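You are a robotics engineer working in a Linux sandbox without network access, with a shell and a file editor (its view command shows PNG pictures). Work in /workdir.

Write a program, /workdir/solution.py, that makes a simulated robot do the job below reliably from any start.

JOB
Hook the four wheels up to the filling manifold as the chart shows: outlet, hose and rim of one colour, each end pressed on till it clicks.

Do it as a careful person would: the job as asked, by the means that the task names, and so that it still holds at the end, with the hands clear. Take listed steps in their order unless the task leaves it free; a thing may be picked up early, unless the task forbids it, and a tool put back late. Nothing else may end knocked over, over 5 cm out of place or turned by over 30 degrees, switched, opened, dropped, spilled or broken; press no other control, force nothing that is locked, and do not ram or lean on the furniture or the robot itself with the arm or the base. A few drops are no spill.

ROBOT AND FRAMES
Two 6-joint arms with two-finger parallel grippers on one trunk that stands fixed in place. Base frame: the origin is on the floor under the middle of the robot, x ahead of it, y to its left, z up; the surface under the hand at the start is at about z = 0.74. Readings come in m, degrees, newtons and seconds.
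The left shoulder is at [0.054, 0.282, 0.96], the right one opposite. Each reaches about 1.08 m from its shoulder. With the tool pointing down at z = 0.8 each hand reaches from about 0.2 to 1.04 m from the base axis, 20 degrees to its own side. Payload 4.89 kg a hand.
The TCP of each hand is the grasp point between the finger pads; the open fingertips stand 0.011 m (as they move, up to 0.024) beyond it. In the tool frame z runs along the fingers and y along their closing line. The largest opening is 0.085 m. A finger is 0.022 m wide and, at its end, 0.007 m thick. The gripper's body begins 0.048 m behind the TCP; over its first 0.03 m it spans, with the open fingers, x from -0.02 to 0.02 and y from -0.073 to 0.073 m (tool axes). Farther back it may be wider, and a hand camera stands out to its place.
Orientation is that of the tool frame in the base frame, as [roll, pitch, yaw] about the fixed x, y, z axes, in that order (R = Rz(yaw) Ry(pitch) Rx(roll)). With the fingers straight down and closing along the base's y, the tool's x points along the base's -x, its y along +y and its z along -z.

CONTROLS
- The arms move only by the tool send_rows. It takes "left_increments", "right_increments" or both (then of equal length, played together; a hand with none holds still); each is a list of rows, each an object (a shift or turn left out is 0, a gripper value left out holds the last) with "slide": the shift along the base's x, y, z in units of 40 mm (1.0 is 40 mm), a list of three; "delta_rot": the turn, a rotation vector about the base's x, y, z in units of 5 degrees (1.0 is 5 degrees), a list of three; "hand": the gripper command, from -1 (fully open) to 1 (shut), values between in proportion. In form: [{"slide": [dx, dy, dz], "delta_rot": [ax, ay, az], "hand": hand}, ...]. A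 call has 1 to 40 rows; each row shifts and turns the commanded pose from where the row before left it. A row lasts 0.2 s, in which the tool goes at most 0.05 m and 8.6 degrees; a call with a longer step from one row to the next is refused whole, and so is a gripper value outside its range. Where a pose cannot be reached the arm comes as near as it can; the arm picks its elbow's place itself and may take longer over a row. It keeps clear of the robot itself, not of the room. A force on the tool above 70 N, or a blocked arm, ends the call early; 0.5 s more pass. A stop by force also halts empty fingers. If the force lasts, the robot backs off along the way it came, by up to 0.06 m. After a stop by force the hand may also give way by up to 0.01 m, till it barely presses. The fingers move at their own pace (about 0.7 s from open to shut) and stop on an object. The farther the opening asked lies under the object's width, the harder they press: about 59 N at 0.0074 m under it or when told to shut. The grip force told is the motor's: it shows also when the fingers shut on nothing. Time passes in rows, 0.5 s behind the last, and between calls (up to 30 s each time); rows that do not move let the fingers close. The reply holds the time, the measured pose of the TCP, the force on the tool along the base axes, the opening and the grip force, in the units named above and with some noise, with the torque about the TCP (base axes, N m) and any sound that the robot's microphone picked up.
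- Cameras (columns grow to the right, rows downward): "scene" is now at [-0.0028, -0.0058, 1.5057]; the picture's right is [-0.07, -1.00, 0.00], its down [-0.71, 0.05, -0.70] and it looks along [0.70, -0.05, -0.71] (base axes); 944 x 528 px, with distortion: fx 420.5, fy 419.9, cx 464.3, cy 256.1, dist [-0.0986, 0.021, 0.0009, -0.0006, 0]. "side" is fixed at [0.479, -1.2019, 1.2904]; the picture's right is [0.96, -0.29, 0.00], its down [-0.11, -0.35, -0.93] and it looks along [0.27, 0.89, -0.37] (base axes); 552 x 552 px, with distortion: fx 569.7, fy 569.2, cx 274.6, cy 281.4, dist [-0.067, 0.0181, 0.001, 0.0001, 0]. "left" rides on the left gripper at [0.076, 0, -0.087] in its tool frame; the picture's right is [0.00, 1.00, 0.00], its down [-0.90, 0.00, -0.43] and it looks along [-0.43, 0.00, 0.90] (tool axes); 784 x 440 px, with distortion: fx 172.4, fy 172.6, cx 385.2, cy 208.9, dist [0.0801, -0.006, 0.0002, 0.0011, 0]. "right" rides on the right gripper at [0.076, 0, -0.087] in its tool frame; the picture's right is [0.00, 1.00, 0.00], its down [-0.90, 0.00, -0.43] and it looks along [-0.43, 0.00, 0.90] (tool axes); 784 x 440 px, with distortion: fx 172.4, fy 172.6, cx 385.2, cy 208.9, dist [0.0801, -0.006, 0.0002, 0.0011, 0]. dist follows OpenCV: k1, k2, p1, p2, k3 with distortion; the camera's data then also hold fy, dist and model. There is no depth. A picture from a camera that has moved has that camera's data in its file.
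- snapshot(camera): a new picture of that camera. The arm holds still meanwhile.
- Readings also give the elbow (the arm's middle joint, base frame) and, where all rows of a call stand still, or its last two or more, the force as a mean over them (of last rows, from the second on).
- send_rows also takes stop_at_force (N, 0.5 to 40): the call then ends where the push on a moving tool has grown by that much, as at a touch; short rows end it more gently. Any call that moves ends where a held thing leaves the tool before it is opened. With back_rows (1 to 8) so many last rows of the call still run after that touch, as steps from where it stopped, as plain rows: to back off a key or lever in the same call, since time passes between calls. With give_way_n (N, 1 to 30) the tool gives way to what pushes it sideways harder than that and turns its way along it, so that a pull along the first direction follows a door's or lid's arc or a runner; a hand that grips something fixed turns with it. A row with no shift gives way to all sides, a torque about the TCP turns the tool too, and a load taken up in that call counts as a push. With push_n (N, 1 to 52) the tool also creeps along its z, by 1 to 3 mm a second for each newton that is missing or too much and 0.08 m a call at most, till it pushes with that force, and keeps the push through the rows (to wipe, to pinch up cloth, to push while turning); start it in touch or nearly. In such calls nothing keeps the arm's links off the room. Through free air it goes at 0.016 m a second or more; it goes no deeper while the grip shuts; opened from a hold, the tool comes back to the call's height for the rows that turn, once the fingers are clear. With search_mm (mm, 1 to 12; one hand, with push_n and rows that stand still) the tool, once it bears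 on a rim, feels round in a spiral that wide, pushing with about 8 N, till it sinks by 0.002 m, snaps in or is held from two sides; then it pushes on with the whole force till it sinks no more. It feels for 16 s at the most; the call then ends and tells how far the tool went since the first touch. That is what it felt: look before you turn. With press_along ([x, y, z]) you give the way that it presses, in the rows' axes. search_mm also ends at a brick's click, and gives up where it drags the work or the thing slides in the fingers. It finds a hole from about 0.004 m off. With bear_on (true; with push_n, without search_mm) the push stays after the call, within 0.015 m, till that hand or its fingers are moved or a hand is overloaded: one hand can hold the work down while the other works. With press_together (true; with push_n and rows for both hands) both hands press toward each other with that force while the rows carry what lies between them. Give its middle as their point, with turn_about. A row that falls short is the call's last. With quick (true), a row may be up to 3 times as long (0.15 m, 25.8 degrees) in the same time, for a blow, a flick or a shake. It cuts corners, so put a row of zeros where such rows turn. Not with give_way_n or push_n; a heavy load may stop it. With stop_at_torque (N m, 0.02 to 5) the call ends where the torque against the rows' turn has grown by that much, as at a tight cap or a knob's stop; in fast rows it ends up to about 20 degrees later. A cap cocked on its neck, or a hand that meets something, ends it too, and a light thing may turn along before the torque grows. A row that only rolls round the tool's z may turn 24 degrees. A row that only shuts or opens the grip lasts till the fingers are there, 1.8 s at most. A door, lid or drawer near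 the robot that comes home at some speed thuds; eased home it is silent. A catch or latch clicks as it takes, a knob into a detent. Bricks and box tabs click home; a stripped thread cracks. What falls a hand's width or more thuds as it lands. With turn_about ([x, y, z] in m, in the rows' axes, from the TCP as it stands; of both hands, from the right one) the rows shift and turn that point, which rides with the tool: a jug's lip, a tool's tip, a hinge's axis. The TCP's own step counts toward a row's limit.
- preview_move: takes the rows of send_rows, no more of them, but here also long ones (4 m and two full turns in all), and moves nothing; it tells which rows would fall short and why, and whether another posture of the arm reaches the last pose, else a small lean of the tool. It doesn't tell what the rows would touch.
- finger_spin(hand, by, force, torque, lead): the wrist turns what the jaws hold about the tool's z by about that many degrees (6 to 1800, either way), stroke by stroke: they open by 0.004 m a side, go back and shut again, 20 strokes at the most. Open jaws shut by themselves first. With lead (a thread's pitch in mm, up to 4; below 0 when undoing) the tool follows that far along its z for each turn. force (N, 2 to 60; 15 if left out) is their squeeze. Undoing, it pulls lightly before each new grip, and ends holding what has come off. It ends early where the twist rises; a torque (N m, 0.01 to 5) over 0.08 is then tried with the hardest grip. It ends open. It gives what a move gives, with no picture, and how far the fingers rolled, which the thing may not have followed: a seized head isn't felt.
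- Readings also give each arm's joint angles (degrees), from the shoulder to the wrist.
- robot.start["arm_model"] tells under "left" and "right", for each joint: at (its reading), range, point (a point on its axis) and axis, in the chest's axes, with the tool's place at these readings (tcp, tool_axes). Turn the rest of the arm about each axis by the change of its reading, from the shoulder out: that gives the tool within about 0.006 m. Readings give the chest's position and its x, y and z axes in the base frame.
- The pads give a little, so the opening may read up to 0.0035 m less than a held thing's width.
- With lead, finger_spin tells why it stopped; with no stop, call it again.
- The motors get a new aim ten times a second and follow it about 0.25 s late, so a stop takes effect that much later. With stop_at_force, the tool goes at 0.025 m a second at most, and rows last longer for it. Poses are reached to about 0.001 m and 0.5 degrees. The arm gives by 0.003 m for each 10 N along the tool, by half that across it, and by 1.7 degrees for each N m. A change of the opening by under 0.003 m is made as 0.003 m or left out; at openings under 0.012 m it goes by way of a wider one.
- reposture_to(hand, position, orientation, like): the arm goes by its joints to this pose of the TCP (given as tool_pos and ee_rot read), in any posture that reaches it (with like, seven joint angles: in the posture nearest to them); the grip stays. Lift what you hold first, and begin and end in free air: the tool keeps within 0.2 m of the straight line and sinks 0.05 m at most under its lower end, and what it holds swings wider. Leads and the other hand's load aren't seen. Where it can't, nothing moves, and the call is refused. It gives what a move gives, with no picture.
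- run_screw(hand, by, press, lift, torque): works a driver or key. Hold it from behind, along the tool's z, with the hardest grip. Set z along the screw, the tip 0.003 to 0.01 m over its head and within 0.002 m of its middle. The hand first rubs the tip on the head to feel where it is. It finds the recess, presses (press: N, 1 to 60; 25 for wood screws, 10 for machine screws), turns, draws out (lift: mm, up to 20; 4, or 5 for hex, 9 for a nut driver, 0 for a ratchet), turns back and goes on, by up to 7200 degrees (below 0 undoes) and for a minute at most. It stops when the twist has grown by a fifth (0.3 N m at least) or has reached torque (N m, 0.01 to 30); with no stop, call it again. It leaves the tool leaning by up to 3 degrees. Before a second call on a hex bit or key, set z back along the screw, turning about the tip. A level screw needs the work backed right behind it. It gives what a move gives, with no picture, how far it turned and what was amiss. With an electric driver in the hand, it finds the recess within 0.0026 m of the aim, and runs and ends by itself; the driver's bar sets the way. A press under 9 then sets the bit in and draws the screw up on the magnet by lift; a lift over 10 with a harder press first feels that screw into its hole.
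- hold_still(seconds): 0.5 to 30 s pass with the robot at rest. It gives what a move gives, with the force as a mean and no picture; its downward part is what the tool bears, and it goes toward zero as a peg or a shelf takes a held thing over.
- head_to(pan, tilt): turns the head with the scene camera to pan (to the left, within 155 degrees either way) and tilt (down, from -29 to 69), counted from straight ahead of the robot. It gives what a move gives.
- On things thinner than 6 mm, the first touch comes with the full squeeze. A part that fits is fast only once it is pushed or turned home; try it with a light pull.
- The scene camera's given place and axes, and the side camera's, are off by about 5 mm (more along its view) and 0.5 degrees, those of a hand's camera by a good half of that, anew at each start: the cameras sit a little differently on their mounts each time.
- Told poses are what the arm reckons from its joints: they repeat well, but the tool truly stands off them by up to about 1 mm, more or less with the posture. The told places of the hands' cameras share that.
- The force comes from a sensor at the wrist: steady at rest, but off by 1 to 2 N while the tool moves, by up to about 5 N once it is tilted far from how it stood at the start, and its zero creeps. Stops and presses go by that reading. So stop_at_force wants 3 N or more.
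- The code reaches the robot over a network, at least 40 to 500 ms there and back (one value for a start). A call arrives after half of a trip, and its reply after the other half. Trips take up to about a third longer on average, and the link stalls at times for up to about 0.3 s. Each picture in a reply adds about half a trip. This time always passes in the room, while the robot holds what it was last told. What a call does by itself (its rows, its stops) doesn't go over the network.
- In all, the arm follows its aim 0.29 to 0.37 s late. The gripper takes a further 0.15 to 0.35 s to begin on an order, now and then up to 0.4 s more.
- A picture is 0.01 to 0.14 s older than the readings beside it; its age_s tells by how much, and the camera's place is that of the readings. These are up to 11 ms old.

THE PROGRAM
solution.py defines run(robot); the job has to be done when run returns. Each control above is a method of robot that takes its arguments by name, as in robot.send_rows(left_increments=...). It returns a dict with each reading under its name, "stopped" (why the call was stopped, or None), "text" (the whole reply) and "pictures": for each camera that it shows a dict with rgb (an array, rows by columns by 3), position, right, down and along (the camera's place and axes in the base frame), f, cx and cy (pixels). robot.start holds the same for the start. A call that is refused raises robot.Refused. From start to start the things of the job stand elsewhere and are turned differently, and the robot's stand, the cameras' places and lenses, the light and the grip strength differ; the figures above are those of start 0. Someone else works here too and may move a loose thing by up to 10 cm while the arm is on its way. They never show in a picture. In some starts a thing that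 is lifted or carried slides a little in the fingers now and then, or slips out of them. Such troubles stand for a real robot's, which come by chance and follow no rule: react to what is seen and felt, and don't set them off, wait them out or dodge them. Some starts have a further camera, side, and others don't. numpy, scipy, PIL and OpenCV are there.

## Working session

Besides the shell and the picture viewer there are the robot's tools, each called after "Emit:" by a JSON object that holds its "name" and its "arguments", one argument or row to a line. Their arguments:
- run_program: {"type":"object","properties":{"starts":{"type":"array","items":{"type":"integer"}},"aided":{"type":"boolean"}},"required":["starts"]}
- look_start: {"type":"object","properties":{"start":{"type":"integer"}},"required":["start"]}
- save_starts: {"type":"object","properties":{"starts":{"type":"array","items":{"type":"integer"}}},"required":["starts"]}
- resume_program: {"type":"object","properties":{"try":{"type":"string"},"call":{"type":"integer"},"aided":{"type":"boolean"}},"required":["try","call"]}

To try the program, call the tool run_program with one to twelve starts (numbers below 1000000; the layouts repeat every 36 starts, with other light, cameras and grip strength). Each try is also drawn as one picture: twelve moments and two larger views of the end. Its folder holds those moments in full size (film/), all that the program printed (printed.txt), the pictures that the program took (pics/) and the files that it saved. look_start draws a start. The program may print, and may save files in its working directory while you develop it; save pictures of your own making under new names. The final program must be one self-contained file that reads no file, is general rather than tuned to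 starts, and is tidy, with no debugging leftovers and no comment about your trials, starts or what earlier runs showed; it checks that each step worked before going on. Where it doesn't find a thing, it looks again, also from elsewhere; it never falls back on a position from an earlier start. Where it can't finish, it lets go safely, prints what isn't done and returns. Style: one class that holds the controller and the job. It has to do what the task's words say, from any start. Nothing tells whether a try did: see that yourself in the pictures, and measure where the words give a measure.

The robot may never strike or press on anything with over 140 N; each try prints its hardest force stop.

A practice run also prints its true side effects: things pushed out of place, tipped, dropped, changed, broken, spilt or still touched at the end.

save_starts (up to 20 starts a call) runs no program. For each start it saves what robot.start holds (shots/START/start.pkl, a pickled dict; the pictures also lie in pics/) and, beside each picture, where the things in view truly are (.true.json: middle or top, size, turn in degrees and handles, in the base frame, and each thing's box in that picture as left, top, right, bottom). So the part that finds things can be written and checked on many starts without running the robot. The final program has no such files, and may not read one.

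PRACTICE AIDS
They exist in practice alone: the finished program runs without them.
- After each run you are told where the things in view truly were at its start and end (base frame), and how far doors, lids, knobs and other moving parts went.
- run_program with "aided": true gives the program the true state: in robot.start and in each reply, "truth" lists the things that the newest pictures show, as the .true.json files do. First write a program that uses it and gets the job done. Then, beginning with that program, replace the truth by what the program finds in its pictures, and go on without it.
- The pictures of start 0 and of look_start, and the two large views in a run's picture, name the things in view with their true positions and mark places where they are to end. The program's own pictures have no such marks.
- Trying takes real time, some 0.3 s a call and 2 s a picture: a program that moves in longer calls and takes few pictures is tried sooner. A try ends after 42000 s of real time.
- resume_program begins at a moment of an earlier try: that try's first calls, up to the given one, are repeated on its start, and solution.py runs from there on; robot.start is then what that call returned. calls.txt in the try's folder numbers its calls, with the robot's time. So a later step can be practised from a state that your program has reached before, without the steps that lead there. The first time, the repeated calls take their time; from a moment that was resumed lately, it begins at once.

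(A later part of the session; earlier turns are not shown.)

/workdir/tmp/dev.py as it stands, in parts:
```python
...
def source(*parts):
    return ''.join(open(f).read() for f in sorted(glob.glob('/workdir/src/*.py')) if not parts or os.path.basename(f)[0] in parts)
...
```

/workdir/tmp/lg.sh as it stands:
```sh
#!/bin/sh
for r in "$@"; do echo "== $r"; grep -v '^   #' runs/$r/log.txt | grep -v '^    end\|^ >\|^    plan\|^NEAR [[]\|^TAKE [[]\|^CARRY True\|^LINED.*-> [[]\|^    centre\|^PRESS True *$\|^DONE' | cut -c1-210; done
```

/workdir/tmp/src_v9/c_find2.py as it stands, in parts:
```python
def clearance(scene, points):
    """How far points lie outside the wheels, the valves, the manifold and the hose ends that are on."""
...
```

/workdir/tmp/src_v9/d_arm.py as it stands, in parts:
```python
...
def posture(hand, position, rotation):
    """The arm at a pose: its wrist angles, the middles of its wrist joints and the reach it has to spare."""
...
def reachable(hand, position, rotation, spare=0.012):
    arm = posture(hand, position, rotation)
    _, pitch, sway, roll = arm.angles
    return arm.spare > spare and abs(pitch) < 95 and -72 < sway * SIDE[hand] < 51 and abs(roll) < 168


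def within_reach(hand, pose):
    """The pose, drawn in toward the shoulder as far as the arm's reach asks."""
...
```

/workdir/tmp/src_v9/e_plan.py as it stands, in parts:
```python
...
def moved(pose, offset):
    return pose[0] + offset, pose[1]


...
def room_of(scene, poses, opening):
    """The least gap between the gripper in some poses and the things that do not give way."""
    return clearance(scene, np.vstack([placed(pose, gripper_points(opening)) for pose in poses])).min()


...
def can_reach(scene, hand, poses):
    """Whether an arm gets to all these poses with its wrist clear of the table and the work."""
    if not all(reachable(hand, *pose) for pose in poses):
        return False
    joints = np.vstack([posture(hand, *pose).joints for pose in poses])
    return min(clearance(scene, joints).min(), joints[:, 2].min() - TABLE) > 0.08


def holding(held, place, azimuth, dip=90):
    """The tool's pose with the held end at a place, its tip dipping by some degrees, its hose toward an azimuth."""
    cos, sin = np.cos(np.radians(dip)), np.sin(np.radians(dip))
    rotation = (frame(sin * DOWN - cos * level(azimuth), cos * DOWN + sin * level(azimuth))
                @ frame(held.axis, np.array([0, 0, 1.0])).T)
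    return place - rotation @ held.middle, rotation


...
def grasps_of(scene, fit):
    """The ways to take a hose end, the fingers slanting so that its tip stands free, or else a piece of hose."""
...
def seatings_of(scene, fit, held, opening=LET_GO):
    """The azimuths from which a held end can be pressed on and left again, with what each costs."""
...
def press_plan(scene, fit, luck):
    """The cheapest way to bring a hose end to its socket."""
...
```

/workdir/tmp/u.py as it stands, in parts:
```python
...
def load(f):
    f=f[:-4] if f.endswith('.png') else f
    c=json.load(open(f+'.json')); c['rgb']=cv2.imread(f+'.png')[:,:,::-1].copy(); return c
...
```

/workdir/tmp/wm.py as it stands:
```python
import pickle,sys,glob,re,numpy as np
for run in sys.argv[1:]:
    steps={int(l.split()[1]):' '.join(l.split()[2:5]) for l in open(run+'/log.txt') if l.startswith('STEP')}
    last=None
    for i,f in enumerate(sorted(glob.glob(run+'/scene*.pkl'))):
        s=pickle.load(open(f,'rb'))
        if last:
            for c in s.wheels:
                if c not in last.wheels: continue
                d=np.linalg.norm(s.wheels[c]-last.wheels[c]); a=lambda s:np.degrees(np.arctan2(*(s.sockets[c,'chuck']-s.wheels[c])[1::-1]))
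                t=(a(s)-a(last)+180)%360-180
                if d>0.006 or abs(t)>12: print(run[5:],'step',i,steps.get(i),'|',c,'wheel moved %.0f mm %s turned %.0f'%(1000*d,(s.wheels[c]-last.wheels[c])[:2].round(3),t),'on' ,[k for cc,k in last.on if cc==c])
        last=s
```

```bash
cd /workdir && for r in 183 58 240; do tmp/lg.sh 040_start$r | sed 's/SURVEY True on/S/; s/{.*//' | grep -v '^S \|^LAID\|^INCOMPLETE 8' | cut -c1-170; done; python3 tmp/wm.py runs/040_*
```

```text
== 040_start183
STEP 1 right green hose cost 8.2 | grasp c0.7 slant 90 open 0.036 az 82 at [ 0.71 -0.16  0.74] beyond 0.06 | hang True to [ 0.73 -0.02  0.78] az -90
STEP 2 left blue plug cost 3.5 | grasp c2.1 slant 65 open 0.027 az -85 at [ 0.76 -0.    0.75] | seat az -100 c0.5 | hang False land [ 0.77 -0.13]
STEP 3 right blue chuck cost 1.1 | grasp c0.0 slant 45 open 0.036 az 60 at [ 0.77 -0.14  0.76] | seat az 70 c0.0 | hang False land [0.85 0.08]
STEP 4 left yellow plug cost 6.0 | grasp c0.1 slant 45 open 0.036 az -96 at [0.8  0.51 0.75] | seat az -100 c0.0 | hang True land [ 0.75 -0.07]
STEP 5 left yellow hose cost 2.9 | grasp c0.0 slant 90 open 0.036 az 37 at [ 0.79 -0.06  0.76] beyond 0.06 | hang False to [ 0.77 -0.06  0.79] az 66
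STEP 6 left yellow hose cost 3.0 | grasp c0.0 slant 90 open 0.036 az 48 at [ 0.78 -0.07  0.75] beyond 0.06 | hang False to [ 0.79 -0.07  0.79] az 72
STEP 7 left yellow hose cost 3.0 | grasp c0.1 slant 90 open 0.036 az 61 at [ 0.79 -0.07  0.75] beyond 0.06 | hang False to [ 0.79 -0.07  0.79] az 72
STEP 8 right yellow hose cost 3.8 | grasp c0.0 slant 90 open 0.036 az 67 at [ 0.79 -0.07  0.75] beyond 0.06 | hang False to [ 0.79 -0.07  0.79] az 72
STEP 9 left yellow hose cost 3.2 | grasp c0.0 slant 90 open 0.036 az 66 at [ 0.79 -0.07  0.75] beyond 0.06 | hang False to [ 0.77 -0.06  0.79] az 66
STEP 10 left yellow hose cost 3.5 | grasp c0.0 slant 90 open 0.036 az 55 at [ 0.77 -0.07  0.75] beyond 0.06 | hang False to [ 0.77 -0.06  0.79] az 66
STEP 11 left red chuck cost 4.4 | grasp c0.7 slant 45 open 0.027 az 90 at [ 0.69 -0.05  0.75] | seat az -80 c0.0 | hang True land [0.76 0.02]
INCOMPLETE 14 ['green chuck']
STEP 12 left red hose cost 3.2 | grasp c0.0 slant 90 open 0.036 az 52 at [0.75 0.07 0.76] beyond 0.06 | hang False to [0.73 0.06 0.77] az 66
TAKE None 0.0355
INCOMPLETE 14 ['green chuck']
STEP 13 left red plug cost 1.6 | grasp c0.5 slant 45 open 0.036 az 31 at [0.7  0.03 0.75] | seat az 0 c0.0 | hang False land [0.87 0.38]
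STEP 14 left yellow hose cost 3.6 | grasp c0.0 slant 90 open 0.036 az 51 at [ 0.78 -0.06  0.75] beyond 0.06 | hang False to [ 0.75 -0.05  0.79] az 60
STEP 15 left green hose cost 2.0 | grasp c0.0 slant 90 open 0.036 az -95 at [ 0.72 -0.02  0.75] beyond 0.06 | hang False to [0.75 0.52 0.77] az -90
STEP 16 left yellow chuck cost 12.4 | grasp c0.5 slant 55 open 0.036 az 87 at [0.67 0.05 0.75] | seat az -50 c5.0 | hang False land [0.85 0.13]
STEP 17 right green hose cost 3.0 | grasp c0.7 slant 90 open 0.036 az 77 at [0.71 0.18 0.74] beyond 0.06 | hang False to [ 0.78 -0.27  0.78] az 90
STEP 18 right green chuck cost 10.2 | grasp c0.6 slant 45 open 0.036 az -115 at [0.77 0.16 0.75] | seat az 70 c0.0 | hang True land [0.7 0.1]
PRESS False 
STEP 19 left green plug cost 1.5 | grasp c0.6 slant 55 open 0.036 az -15 at [0.69 0.03 0.75] | seat az -10 c0.0 | hang False land [ 0.86 -0.17]
real 3008.3392112255096 cpu 349.590858085
== 040_start58
STEP 1 left yellow plug cost 4.9 | grasp c0.1 slant 45 open 0.036 az -88 at [0.73 0.41 0.75] | seat az 70 c0.0 | hang True land [0.72 0.23]
PRESS True [('yellow', 'plug')]
STEP 2 left yellow plug RESEAT cost 0.3 az -10
RESEATED False
STEP 3 right yellow plug RESEAT cost 0.4 az 80
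RESEATED True
STEP 4 left yellow chuck cost 4.9 | grasp c2.5 slant 65 open 0.036 az -25 at [0.72 0.23 0.75] | seat az -30 c0.0 | hang False land [0.8  0.03]
PRESS False 
PRESS False 
PRESS True [('yellow', 'chuck')]
STEP 5 left yellow chuck RESEAT cost 0.9 az -90
RESEATED False
STEP 6 left yellow chuck RESEAT cost 2.3 az -50
RESEATED False
STEP 7 left yellow hose cost 4.3 | grasp c0.2 slant 90 open 0.036 az -52 at [0.96 0.06 0.86] beyond 0.06 | hang False to [0.72 0.21 0.79] az -66
STEP 8 left red hose cost 4.6 | grasp c0.7 slant 90 open 0.036 az -91 at [0.68 0.35 0.74] beyond 0.06 | hang False to [0.68 0.48 0.78] az -89
STEP 9 left yellow chuck cost 2.3 | grasp c1.6 slant 55 open 0.027 az -34 at [0.71 0.24 0.75] | seat az -90 c0.0 | hang False land [0.8  0.03]
STEP 10 left green hose cost 3.6 | grasp c0.7 slant 90 open 0.036 az -83 at [ 0.7  -0.01  0.74] beyond 0.09 | hang False to [0.7  0.36 0.78] az -89
STEP 11 right blue hose cost 4.0 | grasp c0.7 slant 90 open 0.036 az 107 at [ 0.79 -0.39  0.74] beyond 0.06 | hang True to [ 0.74 -0.49  0.78] az 91
STEP 12 right blue chuck cost 7.4 | grasp c0.1 slant 45 open 0.036 az 90 at [ 0.74 -0.53  0.75] | seat az 90 c0.0 | hang True land [0.75 0.04]
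STEP 13 left blue plug cost 0.3 | grasp c0.2 slant 45 open 0.036 az -8 at [0.75 0.03 0.76] | seat az 0 c0.0 | hang False land [ 0.92 -0.1 ]
STEP 14 right green chuck cost 0.3 | grasp c0.1 slant 45 open 0.036 az 89 at [ 0.7  -0.04  0.75] | seat az 110 c0.0 | hang False land [0.71 0.06]
STEP 15 right green hose cost 8.4 | grasp c1.4 slant 65 open 0.036 az -77 at [ 0.73 -0.02  0.75] beyond 0.09 | hang False to [ 0.69 -0.02  0.78] az -66
STEP 16 right red hose cost 4.6 | grasp c0.7 slant 90 open 0.036 az 76 at [0.67 0.13 0.74] beyond 0.09 | hang False to [ 0.74 -0.42  0.78] az 91
STEP 17 left green plug cost 1.4 | grasp c0.1 slant 45 open 0.036 az -86 at [0.68 0.06 0.75] | seat az 0 c0.0 | hang False land [ 0.81 -0.3 ]
PRESS True [('green', 'plug')]
STEP 18 right green plug RESEAT cost 1.7 az 100
RESEATED True
STEP 19 left red plug cost 3.2 | grasp c0.6 slant 55 open 0.036 az -93 at [ 0.72 -0.04  0.75] | seat az -110 c0.0 | hang False land [ 0.71 -0.29]
STEP 20 left red chuck cost 0.8 | grasp c0.2 slant 45 open 0.036 az 54 at [ 0.72 -0.29  0.76] | seat az -100 c0.0 | hang False land [0.8  0.08]
real 3173.1647317409515 cpu 409.554678704
== 040_start240
STEP 1 left red hose cost 15.2 | grasp c0.1 slant 90 open 0.036 az 135 at [0.78 0.12 0.79] beyond 0.15 | hang True to [0.73 0.12 0.77] az 90
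STEP 2 left red hose cost 8.3 | grasp c2.0 slant 65 open 0.027 az -86 at [0.74 0.37 0.75] beyond 0.06 | hang False to [0.73 0.48 0.78] az -90
STEP 3 left red hose cost 8.3 | grasp c0.1 slant 90 open 0.036 az -86 at [0.73 0.48 0.75] beyond 0.06 | hang False to [0.73 0.49 0.77] az -90
STEP 4 right blue plug cost 2.8 | grasp c0.1 slant 45 open 0.036 az -90 at [ 0.73 -0.1   0.75] | seat az -70 c0.0 | hang False land [ 0.74 -0.23]
STEP 5 right blue chuck cost 1.4 | grasp c0.9 slant 45 open 0.036 az 11 at [ 0.76 -0.24  0.76] | seat az 90 c0.0 | hang False land [ 0.8  -0.02]
STEP 6 right red hose cost 4.7 | grasp c0.0 slant 90 open 0.036 az 88 at [0.8  0.17 0.75] beyond 0.09 | hang False to [ 0.71 -0.42  0.77] az 90
STEP 7 left yellow plug cost 6.1 | grasp c0.1 slant 45 open 0.036 az -88 at [0.71 0.37 0.75] | seat az -110 c0.0 | hang True land [ 0.69 -0.16]
STEP 8 right yellow chuck cost 4.6 | grasp c2.1 slant 55 open 0.036 az 27 at [ 0.69 -0.19  0.75] | seat az -20 c0.0 | hang False land [0.8  0.03]
STEP 9 right green chuck cost 1.2 | grasp c0.1 slant 45 open 0.036 az 87 at [ 0.65 -0.37  0.75] | seat az 100 c0.0 | hang False land [0.68 0.06]
STEP 10 left green plug cost 1.4 | grasp c0.6 slant 55 open 0.036 az -69 at [0.7  0.08 0.75] | seat az -10 c0.0 | hang False land [ 0.82 -0.26]
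CARRY False
FAILED
STEP 11 right green plug cost 1.7 | grasp c0.6 slant 55 open 0.036 az -69 at [0.7  0.07 0.75] | seat az -10 c0.0 | hang False land [ 0.82 -0.27]
PRESS False 
PRESS False 
PRESS False 
STEP 12 right red chuck cost 21.5 | grasp c0.6 slant 55 open 0.036 az 61 at [ 0.7  -0.5   0.75] | seat az 0 c0.0 | hang True land [ 0.71 -0.01]
STEP 13 left red plug cost 1.2 | grasp c0.1 slant 45 open 0.036 az 30 at [0.73 0.15 0.75] | seat az 0 c0.0 | hang False land [0.82 0.27]
real 2306.696016073227 cpu 260.859931258
040_start170 step 10 right red chuck | red wheel moved 12 mm [-0.011  0.004] turned 5 on ['plug']
040_start174 step 5 right blue chuck | blue wheel moved 6 mm [-0.005 -0.004] turned 1 on []
040_start174 step 8 right green chuck | green wheel moved 13 mm [-0.012  0.001] turned 5 on []
040_start174 step 10 left red chuck | red wheel moved 6 mm [-0.006  0.001] turned 1 on []
040_start183 step 16 left yellow chuck | red wheel moved 56 mm [-0.055 -0.014] turned -24 on ['chuck', 'plug']
040_start183 step 18 right green chuck | green wheel moved 9 mm [-0.007  0.005] turned 3 on []
040_start186 step 5 right green chuck | green wheel moved 15 mm [-0.015 -0.002] turned 1 on []
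040_start192 step 8 right green chuck | green wheel moved 8 mm [-0.008  0.003] turned -0 on []
040_start54 step 7 left red chuck | red wheel moved 9 mm [-0.009  0.002] turned -1 on []
040_start56 step 9 right red chuck | red wheel moved 11 mm [-0.009  0.006] turned -0 on ['plug']
040_start58 step 11 right blue hose | green wheel moved 17 mm [ 0.006 -0.016] turned 18 on []
040_start58 step 14 right green chuck | green wheel moved 8 mm [-0.007  0.004] turned -1 on []
040_start58 step 20 left red chuck | red wheel moved 15 mm [-0.014 -0.003] turned -3 on ['plug']
```

```bash
cd /workdir && grep -n 'plan \|^STEP\|end yellow' runs/040_start183/log.txt | sed -n '/STEP 3/,/STEP 17/p' | cut -c1-190; cat tmp/pq.py
```

```text
154:STEP 3 right blue chuck cost 1.1 | grasp c0.0 slant 45 open 0.036 az 60 at [ 0.77 -0.14  0.76] | seat az 70 c0.0 | hang False land [0.85 0.08]
225:    end yellow chuck [0.7719 0.1761 0.7492] [-0.07 -1.   -0.  ] m0.17 centre [0.772 0.175 0.749] None
226:    end yellow plug [0.8046 0.5149 0.7492] [ 0.11  0.99 -0.  ] m0.19 centre [0.805 0.521 0.749] None
227:    plan 1.1s yellow chuck left yellow chuck cost 7.8 | grasp c0.9 slant 45 open 0.027 az 86 at [0.77 0.18 0.75] | seat az -90 c0.0 | hang True land [0.78 0.04]
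228:    plan 1.3s yellow plug left yellow plug cost 6.0 | grasp c0.1 slant 45 open 0.036 az -96 at [0.8  0.51 0.75] | seat az -100 c0.0 | hang True land [ 0.75 -0.07]
229:    plan 2.5s yellow shift left yellow hose cost 3.5 | grasp c0.7 slant 90 open 0.036 az -96 at [0.8  0.46 0.74] beyond 0.06 | hang False to [0.78 0.58 0.78] az -90
230:    plan 2.4s green chuck left green chuck cost 8.0 | grasp c0.1 slant 45 open 0.036 az -101 at [0.74 0.06 0.75] | seat az -80 c0.0 | hang False land [ 0.71 -0.42]
231:    plan 1.4s green plug right green plug cost 19.3 | grasp c0.6 slant 55 open 0.036 az 96 at [ 0.75 -0.41  0.75] | seat az -10 c0.0 | hang True land [ 0.82 -0.25]
232:STEP 4 left yellow plug cost 6.0 | grasp c0.1 slant 45 open 0.036 az -96 at [0.8  0.51 0.75] | seat az -100 c0.0 | hang True land [ 0.75 -0.07]
299:    end yellow chuck [ 0.7491 -0.0924  0.7492] [-0.83 -0.55 -0.  ] m0.18 centre [ 0.748 -0.093  0.749] None
300:    plan 0.3s yellow chuck None
301:    plan 3.5s yellow shift left yellow hose cost 2.9 | grasp c0.0 slant 90 open 0.036 az 37 at [ 0.79 -0.06  0.76] beyond 0.06 | hang False to [ 0.77 -0.06  0.79] az 66
302:STEP 5 left yellow hose cost 2.9 | grasp c0.0 slant 90 open 0.036 az 37 at [ 0.79 -0.06  0.76] beyond 0.06 | hang False to [ 0.77 -0.06  0.79] az 66
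346:    end yellow chuck [ 0.7471 -0.1034  0.7492] [-0.62 -0.78 -0.  ] m0.18 centre [ 0.746 -0.104  0.749] None
347:    plan 0.6s yellow chuck None
348:    plan 4.3s yellow shift left yellow hose cost 3.0 | grasp c0.0 slant 90 open 0.036 az 48 at [ 0.78 -0.07  0.75] beyond 0.06 | hang False to [ 0.79 -0.07  0.79] az 72
349:STEP 6 left yellow hose cost 3.0 | grasp c0.0 slant 90 open 0.036 az 48 at [ 0.78 -0.07  0.75] beyond 0.06 | hang False to [ 0.79 -0.07  0.79] az 72
393:    end yellow chuck [ 0.7732 -0.1103  0.7492] [-0.4  -0.92 -0.  ] m0.18 centre [ 0.773 -0.111  0.749] None
394:    plan 0.5s yellow chuck None
395:    plan 3.8s yellow shift left yellow hose cost 3.0 | grasp c0.1 slant 90 open 0.036 az 61 at [ 0.79 -0.07  0.75] beyond 0.06 | hang False to [ 0.79 -0.07  0.79] az 72
396:STEP 7 left yellow hose cost 3.0 | grasp c0.1 slant 90 open 0.036 az 61 at [ 0.79 -0.07  0.75] beyond 0.06 | hang False to [ 0.79 -0.07  0.79] az 72
440:    end yellow chuck [ 0.7712 -0.1171  0.7492] [-0.38 -0.92 -0.  ] m0.17 centre [ 0.771 -0.118  0.749] None
441:    plan 0.6s yellow chuck None
442:    plan 4.4s yellow shift right yellow hose cost 3.8 | grasp c0.0 slant 90 open 0.036 az 67 at [ 0.79 -0.07  0.75] beyond 0.06 | hang False to [ 0.79 -0.07  0.79] az 72
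443:STEP 8 right yellow hose cost 3.8 | grasp c0.0 slant 90 open 0.036 az 67 at [ 0.79 -0.07  0.75] beyond 0.06 | hang False to [ 0.79 -0.07  0.79] az 72
487:    end yellow chuck [ 0.771  -0.1159  0.7492] [-0.38 -0.93 -0.  ] m0.17 centre [ 0.771 -0.117  0.749] None
488:    plan 0.5s yellow chuck None
489:    plan 4.1s yellow shift left yellow hose cost 3.2 | grasp c0.0 slant 90 open 0.036 az 66 at [ 0.79 -0.07  0.75] beyond 0.06 | hang False to [ 0.77 -0.06  0.79] az 66
490:STEP 9 left yellow hose cost 3.2 | grasp c0.0 slant 90 open 0.036 az 66 at [ 0.79 -0.07  0.75] beyond 0.06 | hang False to [ 0.77 -0.06  0.79] az 66
534:    end yellow chuck [ 0.7468 -0.1049  0.7492] [-0.55 -0.83 -0.  ] m0.18 centre [ 0.746 -0.106  0.749] None
535:    plan 0.6s yellow chuck None
536:    plan 4.5s yellow shift left yellow hose cost 3.5 | grasp c0.0 slant 90 open 0.036 az 55 at [ 0.77 -0.07  0.75] beyond 0.06 | hang False to [ 0.77 -0.06  0.79] az 66
537:STEP 10 left yellow hose cost 3.5 | grasp c0.0 slant 90 open 0.036 az 55 at [ 0.77 -0.07  0.75] beyond 0.06 | hang False to [ 0.77 -0.06  0.79] az 66
581:    end yellow chuck [ 0.748  -0.1007  0.7492] [-0.6 -0.8 -0. ] m0.19 centre [ 0.747 -0.102  0.749] None
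582:    plan 0.5s yellow chuck None
583:    plan 2.1s green chuck left green chuck cost 8.3 | grasp c0.3 slant 45 open 0.036 az -101 at [0.74 0.06 0.75] | seat az -70 c0.0 | hang False land [ 0.71 -0.42]
584:    plan 1.3s green plug right green plug cost 21.2 | grasp c0.6 slant 55 open 0.036 az 96 at [ 0.74 -0.41  0.75] | seat az -10 c2.0 | hang True land [ 0.82 -0.25]
585:    plan 2.4s red chuck left red chuck cost 4.4 | grasp c0.7 slant 45 open 0.027 az 90 at [ 0.69 -0.05  0.75] | seat az -80 c0.0 | hang True land [0.76 0.02]
586:    plan 1.7s red plug left red plug cost 10.7 | grasp c0.1 slant 45 open 0.036 az -96 at [0.74 0.43 0.75] | seat az -70 c0.0 | hang True land [ 0.7  -0.11]
587:    plan 5.6s red shift left red hose cost 3.3 | grasp c0.7 slant 90 open 0.036 az -92 at [0.74 0.38 0.74] beyond 0.06 | hang False to [0.78 0.58 0.78] az -90
588:    plan 4.0s yellow shift right yellow hose cost 4.2 | grasp c0.1 slant 90 open 0.036 az 57 at [ 0.78 -0.06  0.76] beyond 0.06 | hang False to [ 0.77 -0.06  0.79] az 66
589:STEP 11 left red chuck cost 4.4 | grasp c0.7 slant 45 open 0.027 az 90 at [ 0.69 -0.05  0.75] | seat az -80 c0.0 | hang True land [0.76 0.02]
671:    end yellow chuck [ 0.7478 -0.1011  0.7492] [-0.6 -0.8 -0. ] m0.17 centre [ 0.747 -0.102  0.749] None
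672:    plan 0.6s red plug left red plug cost 12.8 | grasp c11.7 slant 45 open 0.036 az 55 at [0.72 0.02 0.75] | seat az 0 c0.0 | hang False land [0.87 0.38]
673:    plan 0.4s yellow chuck None
674:    plan 4.9s red shift left red hose cost 3.2 | grasp c0.0 slant 90 open 0.036 az 52 at [0.75 0.07 0.76] beyond 0.06 | hang False to [0.73 0.06 0.77] az 66
675:    plan 4.5s green shift left green hose cost 3.2 | grasp c0.2 slant 90 open 0.036 az -92 at [ 0.73 -0.02  0.75] beyond 0.09 | hang False to [0.78 0.52 0.77] az -90
676:STEP 12 left red hose cost 3.2 | grasp c0.0 slant 90 open 0.036 az 52 at [0.75 0.07 0.76] beyond 0.06 | hang False to [0.73 0.06 0.77] az 66
727:    end yellow chuck [ 0.748  -0.1013  0.7492] [-0.59 -0.81 -0.  ] m0.18 centre [ 0.747 -0.102  0.749] None
728:    plan 0.5s red plug left red plug cost 1.6 | grasp c0.5 slant 45 open 0.036 az 31 at [0.7  0.03 0.75] | seat az 0 c0.0 | hang False land [0.87 0.38]
729:    plan 0.4s yellow chuck None
730:STEP 13 left red plug cost 1.6 | grasp c0.5 slant 45 open 0.036 az 31 at [0.7  0.03 0.75] | seat az 0 c0.0 | hang False land [0.87 0.38]
795:    end yellow chuck [ 0.7475 -0.1009  0.7492] [-0.6 -0.8 -0. ] m0.17 centre [ 0.747 -0.102  0.749] None
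796:    plan 0.4s yellow chuck None
797:    plan 1.8s green chuck left green chuck cost 8.1 | grasp c0.1 slant 45 open 0.036 az -118 at [0.74 0.06 0.75] | seat az -70 c0.0 | hang False land [ 0.71 -0.42]
798:    plan 1.2s green plug right green plug cost 21.5 | grasp c0.6 slant 55 open 0.036 az 96 at [ 0.74 -0.41  0.75] | seat az -10 c2.2 | hang True land [ 0.82 -0.25]
799:    plan 3.6s yellow shift left yellow hose cost 3.6 | grasp c0.0 slant 90 open 0.036 az 51 at [ 0.78 -0.06  0.75] beyond 0.06 | hang False to [ 0.75 -0.05  0.79] az 60
800:    plan 5.4s green shift left green hose cost 2.0 | grasp c0.0 slant 90 open 0.036 az -94 at [ 0.72 -0.02  0.75] beyond 0.06 | hang False to [0.75 0.4  0.77] az -90
801:STEP 14 left yellow hose cost 3.6 | grasp c0.0 slant 90 open 0.036 az 51 at [ 0.78 -0.06  0.75] beyond 0.06 | hang False to [ 0.75 -0.05  0.79] az 60
843:    end yellow chuck [ 0.7245 -0.0904  0.7492] [-0.75 -0.67 -0.  ] m0.20 centre [ 0.724 -0.091  0.749] None
844:    plan 0.8s yellow chuck left yellow chuck cost 24.9 | grasp c6.6 slant 45 open 0.027 az 42 at [ 0.72 -0.09  0.75] | seat az -90 c7.4 | hang False land [0.85 0.13]
845:    plan 6.3s green shift left green hose cost 2.0 | grasp c0.0 slant 90 open 0.036 az -95 at [ 0.72 -0.02  0.75] beyond 0.06 | hang False to [0.75 0.52 0.77] az -90
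846:STEP 15 left green hose cost 2.0 | grasp c0.0 slant 90 open 0.036 az -95 at [ 0.72 -0.02  0.75] beyond 0.06 | hang False to [0.75 0.52 0.77] az -90
888:    end yellow chuck [0.6723 0.0452 0.7512] [-0.05 -0.98 -0.21] m0.18 centre [0.672 0.044 0.751] None
889:    plan 0.9s yellow chuck left yellow chuck cost 12.4 | grasp c0.5 slant 55 open 0.036 az 87 at [0.67 0.05 0.75] | seat az -50 c5.0 | hang False land [0.85 0.13]
890:STEP 16 left yellow chuck cost 12.4 | grasp c0.5 slant 55 open 0.036 az 87 at [0.67 0.05 0.75] | seat az -50 c5.0 | hang False land [0.85 0.13]
966:    plan 1.4s green chuck left green chuck cost 16.8 | grasp c0.6 slant 55 open 0.036 az -116 at [0.76 0.6  0.75] | seat az 10 c0.0 | hang True land [0.8  0.13]
967:    plan 1.2s green plug left green plug cost 18.2 | grasp c0.1 slant 45 open 0.036 az 78 at [0.7  0.13 0.75] | seat az 60 c0.0 | hang True land [0.74 0.26]
968:    plan 4.1s green shift right green hose cost 3.0 | grasp c0.7 slant 90 open 0.036 az 77 at [0.71 0.18 0.74] beyond 0.06 | hang False to [ 0.78 -0.27  0.78] az 90
969:STEP 17 right green hose cost 3.0 | grasp c0.7 slant 90 open 0.036 az 77 at [0.71 0.18 0.74] beyond 0.06 | hang False to [ 0.78 -0.27  0.78] az 90
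import sys; sys.path.insert(0,'tmp')
from dev import *
exec(source())
ims=[]
for a in sys.argv[1:]:
    r,n=a.split(':'); f='runs/%s/scene%02d.pkl'%(r,int(n))
    s=pickle.load(open(f,'rb')); im=plan_picture(s,s.hoses,s.ends.values(),480)[60:300,40:-40].copy(); cv2.putText(im,a+' L%d'%(int(r.split('start')[1])%36),(5,20),0,0.6,(0,0,0),2); ims.append(im)
while len(ims)%3: ims.append(0*ims[0]+255)
cv2.imwrite('tmp/o.png',np.vstack([np.hstack(ims[i:i+3]) for i in range(0,len(ims),3)]))
```

```bash
cd /workdir && python3 tmp/pq.py 040_start183:4 040_start183:5 040_start183:16 040_start183:17 2>&1 | tail -3
```

```text
(no output)
```

View /workdir/tmp/o.png

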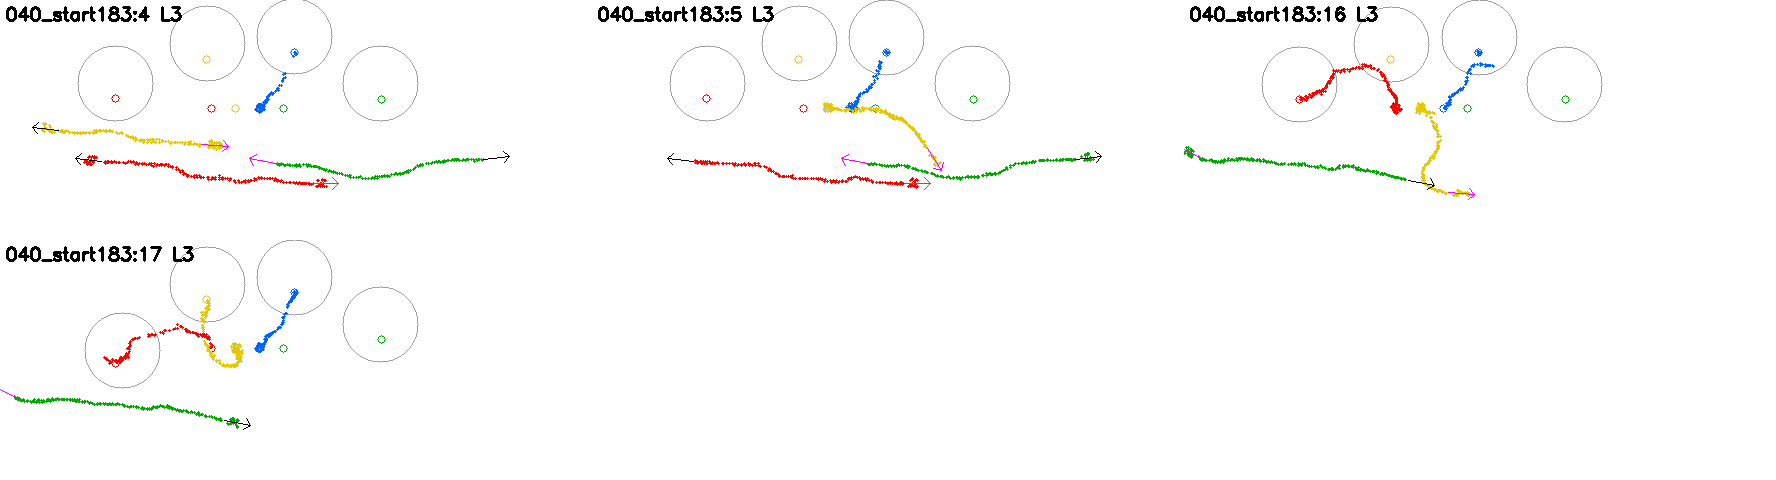

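```bash
cd /workdir && cat > tmp/e50.py <<'E'
import sys; sys.path.insert(0,'tmp')
from dev import *
exec(source())
np.set_printoptions(precision=3,suppress=True)
for a in sys.argv[1:]:
    r,n,c,k=a.split(':')
    s=pickle.load(open('runs/%s/scene%02d.pkl'%(r,int(n)),'rb'))
    fit=s.ends[c,k]; G=grasps_of(s,fit)
    print(a,fit.middle,fit.axis,'manifold',s.manifold.middle,len(G))
    for g in sorted(G,key=lambda g:g.cost)[:14]:
        out=[]
        for h in SIDE:
            ps=[g.pose, moved(g.pose, -APPROACH * g.inward)]
            p=posture(h,*ps[1]); ok=can_reach(s,h,ps)
            S=seatings_of(s,fit,g.held) if ok else []
            out.append('%s %s sp%.3f ang%s seat %d/%d'%(h[0],ok,p.spare,p.angles.round(),sum(can_reach(s,h,x.way) for x in S),len(S)))
        print('  slant',g.slant,'op',g.opening,'c%.1f'%g.cost,*out)
E
python3 tmp/e50.py 040_start183:5:yellow:chuck 040_start183:8:yellow:chuck 040_start183:11:yellow:chuck
```

```text
040_start183:5:yellow:chuck [ 0.749 -0.092  0.749] [-0.833 -0.554 -0.   ] manifold [0.849 0.1   0.808] 8
  slant 65 op 0.036 c1.0 l True sp0.016 ang[-22. -15. -20.  53.] seat 3/6 r True sp0.041 ang[ 18. -24.  -7.  15.] seat 0/6
  slant 65 op 0.027 c1.6 l True sp0.016 ang[-22. -15. -20.  53.] seat 3/6 r True sp0.041 ang[ 18. -24.  -7.  15.] seat 0/6
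  slant 75 op 0.036 c1.7 l True sp0.036 ang[-24.  -8. -13.  57.] seat 0/6 r True sp0.089 ang[ 17. -14.  -4.  16.] seat 0/6
  slant 75 op 0.027 c2.1 l True sp0.036 ang[-24.  -8. -13.  57.] seat 0/6 r True sp0.089 ang[ 17. -14.  -4.  16.] seat 0/6
  slant 55 op 0.036 c2.6 l False sp-0.005 ang[-20. -23. -27.  48.] seat 0/0 r False sp-0.006 ang[ 18. -34.  -9.  13.] seat 0/0
  slant 55 op 0.027 c3.2 l False sp-0.005 ang[-20. -23. -27.  48.] seat 0/0 r False sp-0.006 ang[ 18. -34.  -9.  13.] seat 0/0
  slant 45 op 0.036 c4.5 l False sp-0.028 ang[-18. -32. -34.  42.] seat 0/0 r False sp-0.049 ang[ 19. -44. -10.  11.] seat 0/0
  slant 45 op 0.027 c5.1 l False sp-0.028 ang[-18. -32. -34.  42.] seat 0/0 r False sp-0.049 ang[ 19. -44. -10.  11.] seat 0/0
040_start183:8:yellow:chuck [ 0.771 -0.117  0.749] [-0.381 -0.925 -0.   ] manifold [0.849 0.1   0.808] 8
  slant 65 op 0.036 c1.0 l True sp0.053 ang[-21.  -0. -25.  89.] seat 3/6 r True sp0.063 ang[ 19. -17. -18.  46.] seat 0/6
  slant 75 op 0.036 c1.5 l True sp0.044 ang[-24.   1. -15.  92.] seat 0/6 r True sp0.098 ang[ 17. -10. -12.  50.] seat 0/6
  slant 65 op 0.027 c1.6 l True sp0.053 ang[-21.  -0. -25.  89.] seat 3/6 r True sp0.063 ang[ 19. -17. -18.  46.] seat 0/6
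  slant 55 op 0.036 c2.0 l True sp0.059 ang[-19.  -3. -35.  86.] seat 9/18 r True sp0.028 ang[ 21. -26. -25.  41.] seat 0/18
  slant 75 op 0.027 c2.1 l True sp0.044 ang[-24.   1. -15.  92.] seat 0/6 r True sp0.098 ang[ 17. -10. -12.  50.] seat 0/6
  slant 55 op 0.027 c2.6 l True sp0.059 ang[-19.  -3. -35.  86.] seat 9/18 r True sp0.028 ang[ 21. -26. -25.  41.] seat 0/18
  slant 45 op 0.036 c4.0 l False sp0.062 ang[-16.  -6. -45.  82.] seat 0/0 r False sp-0.006 ang[ 23. -35. -30.  35.] seat 0/0
  slant 45 op 0.027 c4.6 l False sp0.062 ang[-16.  -6. -45.  82.] seat 0/0 r False sp-0.006 ang[ 23. -35. -30.  35.] seat 0/0
040_start183:11:yellow:chuck [ 0.748 -0.101  0.749] [-0.603 -0.798 -0.   ] manifold [0.849 0.1   0.808] 8
  slant 65 op 0.036 c1.0 l True sp0.052 ang[-21.  -7. -24.  73.] seat 3/6 r True sp0.058 ang[ 19. -21. -14.  31.] seat 0/6
  slant 75 op 0.036 c1.5 l True sp0.055 ang[-24.  -3. -15.  76.] seat 0/6 r True sp0.101 ang[ 18. -12.  -9.  34.] seat 0/6
  slant 65 op 0.027 c1.6 l True sp0.052 ang[-21.  -7. -24.  73.] seat 3/6 r True sp0.058 ang[ 19. -21. -14.  31.] seat 0/6
  slant 75 op 0.027 c2.1 l True sp0.055 ang[-24.  -3. -15.  76.] seat 0/6 r True sp0.101 ang[ 18. -12.  -9.  34.] seat 0/6
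  slant 55 op 0.036 c3.3 l True sp0.046 ang[-19. -12. -33.  68.] seat 9/18 r True sp0.016 ang[ 21. -31. -18.  27.] seat 0/18
  slant 55 op 0.027 c3.9 l True sp0.046 ang[-19. -12. -33.  68.] seat 9/18 r True sp0.016 ang[ 21. -31. -18.  27.] seat 0/18
  slant 45 op 0.036 c4.1 l False sp0.038 ang[-17. -19. -41.  62.] seat 0/0 r False sp-0.024 ang[ 22. -41. -21.  23.] seat 0/0
  slant 45 op 0.027 c4.7 l False sp0.038 ang[-17. -19. -41.  62.] seat 0/0 r False sp-0.024 ang[ 22. -41. -21.  23.] seat 0/0
```

```bash
cd /workdir && cat > tmp/e51.py <<'E'
import sys; sys.path.insert(0,'tmp')
from dev import *
exec(source())
np.set_printoptions(precision=3,suppress=True)
def cheapest(scene,plans):
    for plan in sorted(plans,key=lambda p:p.cost)[:6]:
        wanted = [holding(plan.grasp.held, *step) for step in plan.lift + plan.carry]
        poses = [within_reach(plan.hand, pose) for pose in wanted]
        print(' ',plan.hand,plan.grasp.slant,plan.seating.azimuth,'c%.1f'%plan.cost)
        for st,p in zip(plan.lift+plan.carry,poses):
            a=posture(plan.hand,*p)
            print('      ',st[0],round(st[1]),round(st[2]),reachable(plan.hand,*p),can_reach(scene,plan.hand,[p]),'room %.3f'%room_of(scene,[p],GRIP_WIDTH),a.angles.round(),'clear %.3f low %.3f'%(clearance(scene,a.joints).min(),a.joints[:,2].min()-TABLE))
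for a in sys.argv[1:]:
    r,n,c,k=a.split(':')
    s=pickle.load(open('runs/%s/scene%02d.pkl'%(r,int(n)),'rb'))
    press_plan(s,s.ends[c,k],lambda:0)
E
python3 tmp/e51.py 040_start183:8:yellow:chuck | head -40
```

```text
  left 55 -80 c2.7
       [ 0.794 -0.046  0.905] 68 70 True True room 0.118 [-33.  -8.  34. 103.] clear 0.309 low 0.375
       [ 0.733 -0.003  0.905] 48 90 False False room 0.127 [-38.   6.  55.  82.] clear 0.316 low 0.299
       [0.696 0.06  0.905] 23 90 True True room 0.139 [-33.  39.  43.  40.] clear 0.360 low 0.248
       [0.69  0.129 0.905] -2 90 True True room 0.148 [-19.  54.  14.  10.] clear 0.410 low 0.230
       [0.712 0.192 0.905] -26 90 True True room 0.141 [  0.  52. -21. -16.] clear 0.404 low 0.232
       [0.757 0.238 0.905] -51 90 True True room 0.127 [ 12.  33. -47. -48.] clear 0.333 low 0.256
       [0.814 0.259 0.905] -75 90 True True room 0.092 [ 15.  -0. -55. -90.] clear 0.270 low 0.310
       [0.872 0.255 0.905] -80 90 True True room 0.065 [ 13.  -5. -55. -96.] clear 0.250 low 0.310
       [0.92  0.228 0.905] -80 90 True True room 0.065 [ 11.  -1. -55. -91.] clear 0.240 low 0.310
       [0.95  0.186 0.905] -80 90 True True room 0.071 [  8.   3. -55. -86.] clear 0.232 low 0.304
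  left 55 -80 c2.8
       [ 0.794 -0.046  0.905] 68 70 True True room 0.118 [-33.  -8.  34. 103.] clear 0.309 low 0.375
       [ 0.742 -0.001  0.905] 49 90 False False room 0.119 [-38.   4.  55.  85.] clear 0.309 low 0.303
       [0.715 0.057 0.905] 27 90 True True room 0.122 [-33.  36.  45.  45.] clear 0.341 low 0.252
       [0.713 0.115 0.905] 4 90 True True room 0.126 [-22.  52.  21.  16.] clear 0.384 low 0.232
       [0.733 0.164 0.905] -18 90 True True room 0.113 [ -6.  54. -10.  -7.] clear 0.377 low 0.229
       [0.768 0.196 0.905] -41 90 True True room 0.100 [  5.  44. -37. -31.] clear 0.343 low 0.240
       [0.808 0.209 0.905] -64 90 True True room 0.087 [ 10.  21. -52. -63.] clear 0.278 low 0.274
       [0.844 0.204 0.905] -80 90 True True room 0.074 [ 10.  -0. -55. -90.] clear 0.242 low 0.310
       [0.87  0.186 0.905] -80 90 True True room 0.057 [  8.   2. -55. -87.] clear 0.235 low 0.306
  left 65 -40 c2.9
       [ 0.794 -0.046  0.905] 68 70 True True room 0.118 [-36. -13.  43. 108.] clear 0.307 low 0.346
       [ 0.733 -0.003  0.905] 48 90 False False room 0.127 [-40.   6.  65.  83.] clear 0.309 low 0.261
       [0.696 0.06  0.905] 23 90 True True room 0.139 [-35.  49.  50.  34.] clear 0.351 low 0.196
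       [0.69  0.129 0.905] -2 90 True True room 0.148 [-20.  64.  17.   8.] clear 0.402 low 0.181
       [0.712 0.192 0.905] -26 90 True True room 0.142 [  1.  62. -25. -12.] clear 0.398 low 0.183
       [0.757 0.238 0.905] -40 90 True True room 0.127 [ 12.  53. -45. -28.] clear 0.334 low 0.191
       [0.814 0.259 0.905] -40 90 True True room 0.110 [ 13.  52. -46. -29.] clear 0.289 low 0.192
       [0.872 0.255 0.905] -40 90 True True room 0.082 [ 11.  53. -45. -28.] clear 0.239 low 0.191
       [0.92  0.228 0.905] -40 90 True True room 0.068 [  8.  55. -42. -25.] clear 0.200 low 0.189
       [0.95  0.186 0.905] -40 90 True True room 0.071 [  4.  57. -39. -22.] clear 0.180 low 0.187
  left 55 -90 c2.9
       [ 0.794 -0.046  0.905] 68 70 True True room 0.118 [-33.  -8.  34. 103.] clear 0.309 low 0.375
       [ 0.733 -0.003  0.905] 48 90 False False room 0.127 [-38.   6.  55.  82.] clear 0.316 low 0.299
       [0.696 0.06  0.905] 23 90 True True room 0.139 [-33.  39.  43.  40.] clear 0.360 low 0.248
       [0.69  0.129 0.905] -2 90 True True room 0.148 [-19.  54.  14.  10.] clear 0.410 low 0.230
       [0.712 0.192 0.905] -26 90 True True room 0.141 [  0.  52. -21. -16.] clear 0.404 low 0.232
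       [0.757 0.238 0.905] -51 90 True True room 0.127 [ 12.  33. -47. -48.] clear 0.333 low 0.256
       [0.814 0.259 0.905] -75 90 True True room 0.092 [ 15.  -0. -55. -90.] clear 0.270 low 0.310
```

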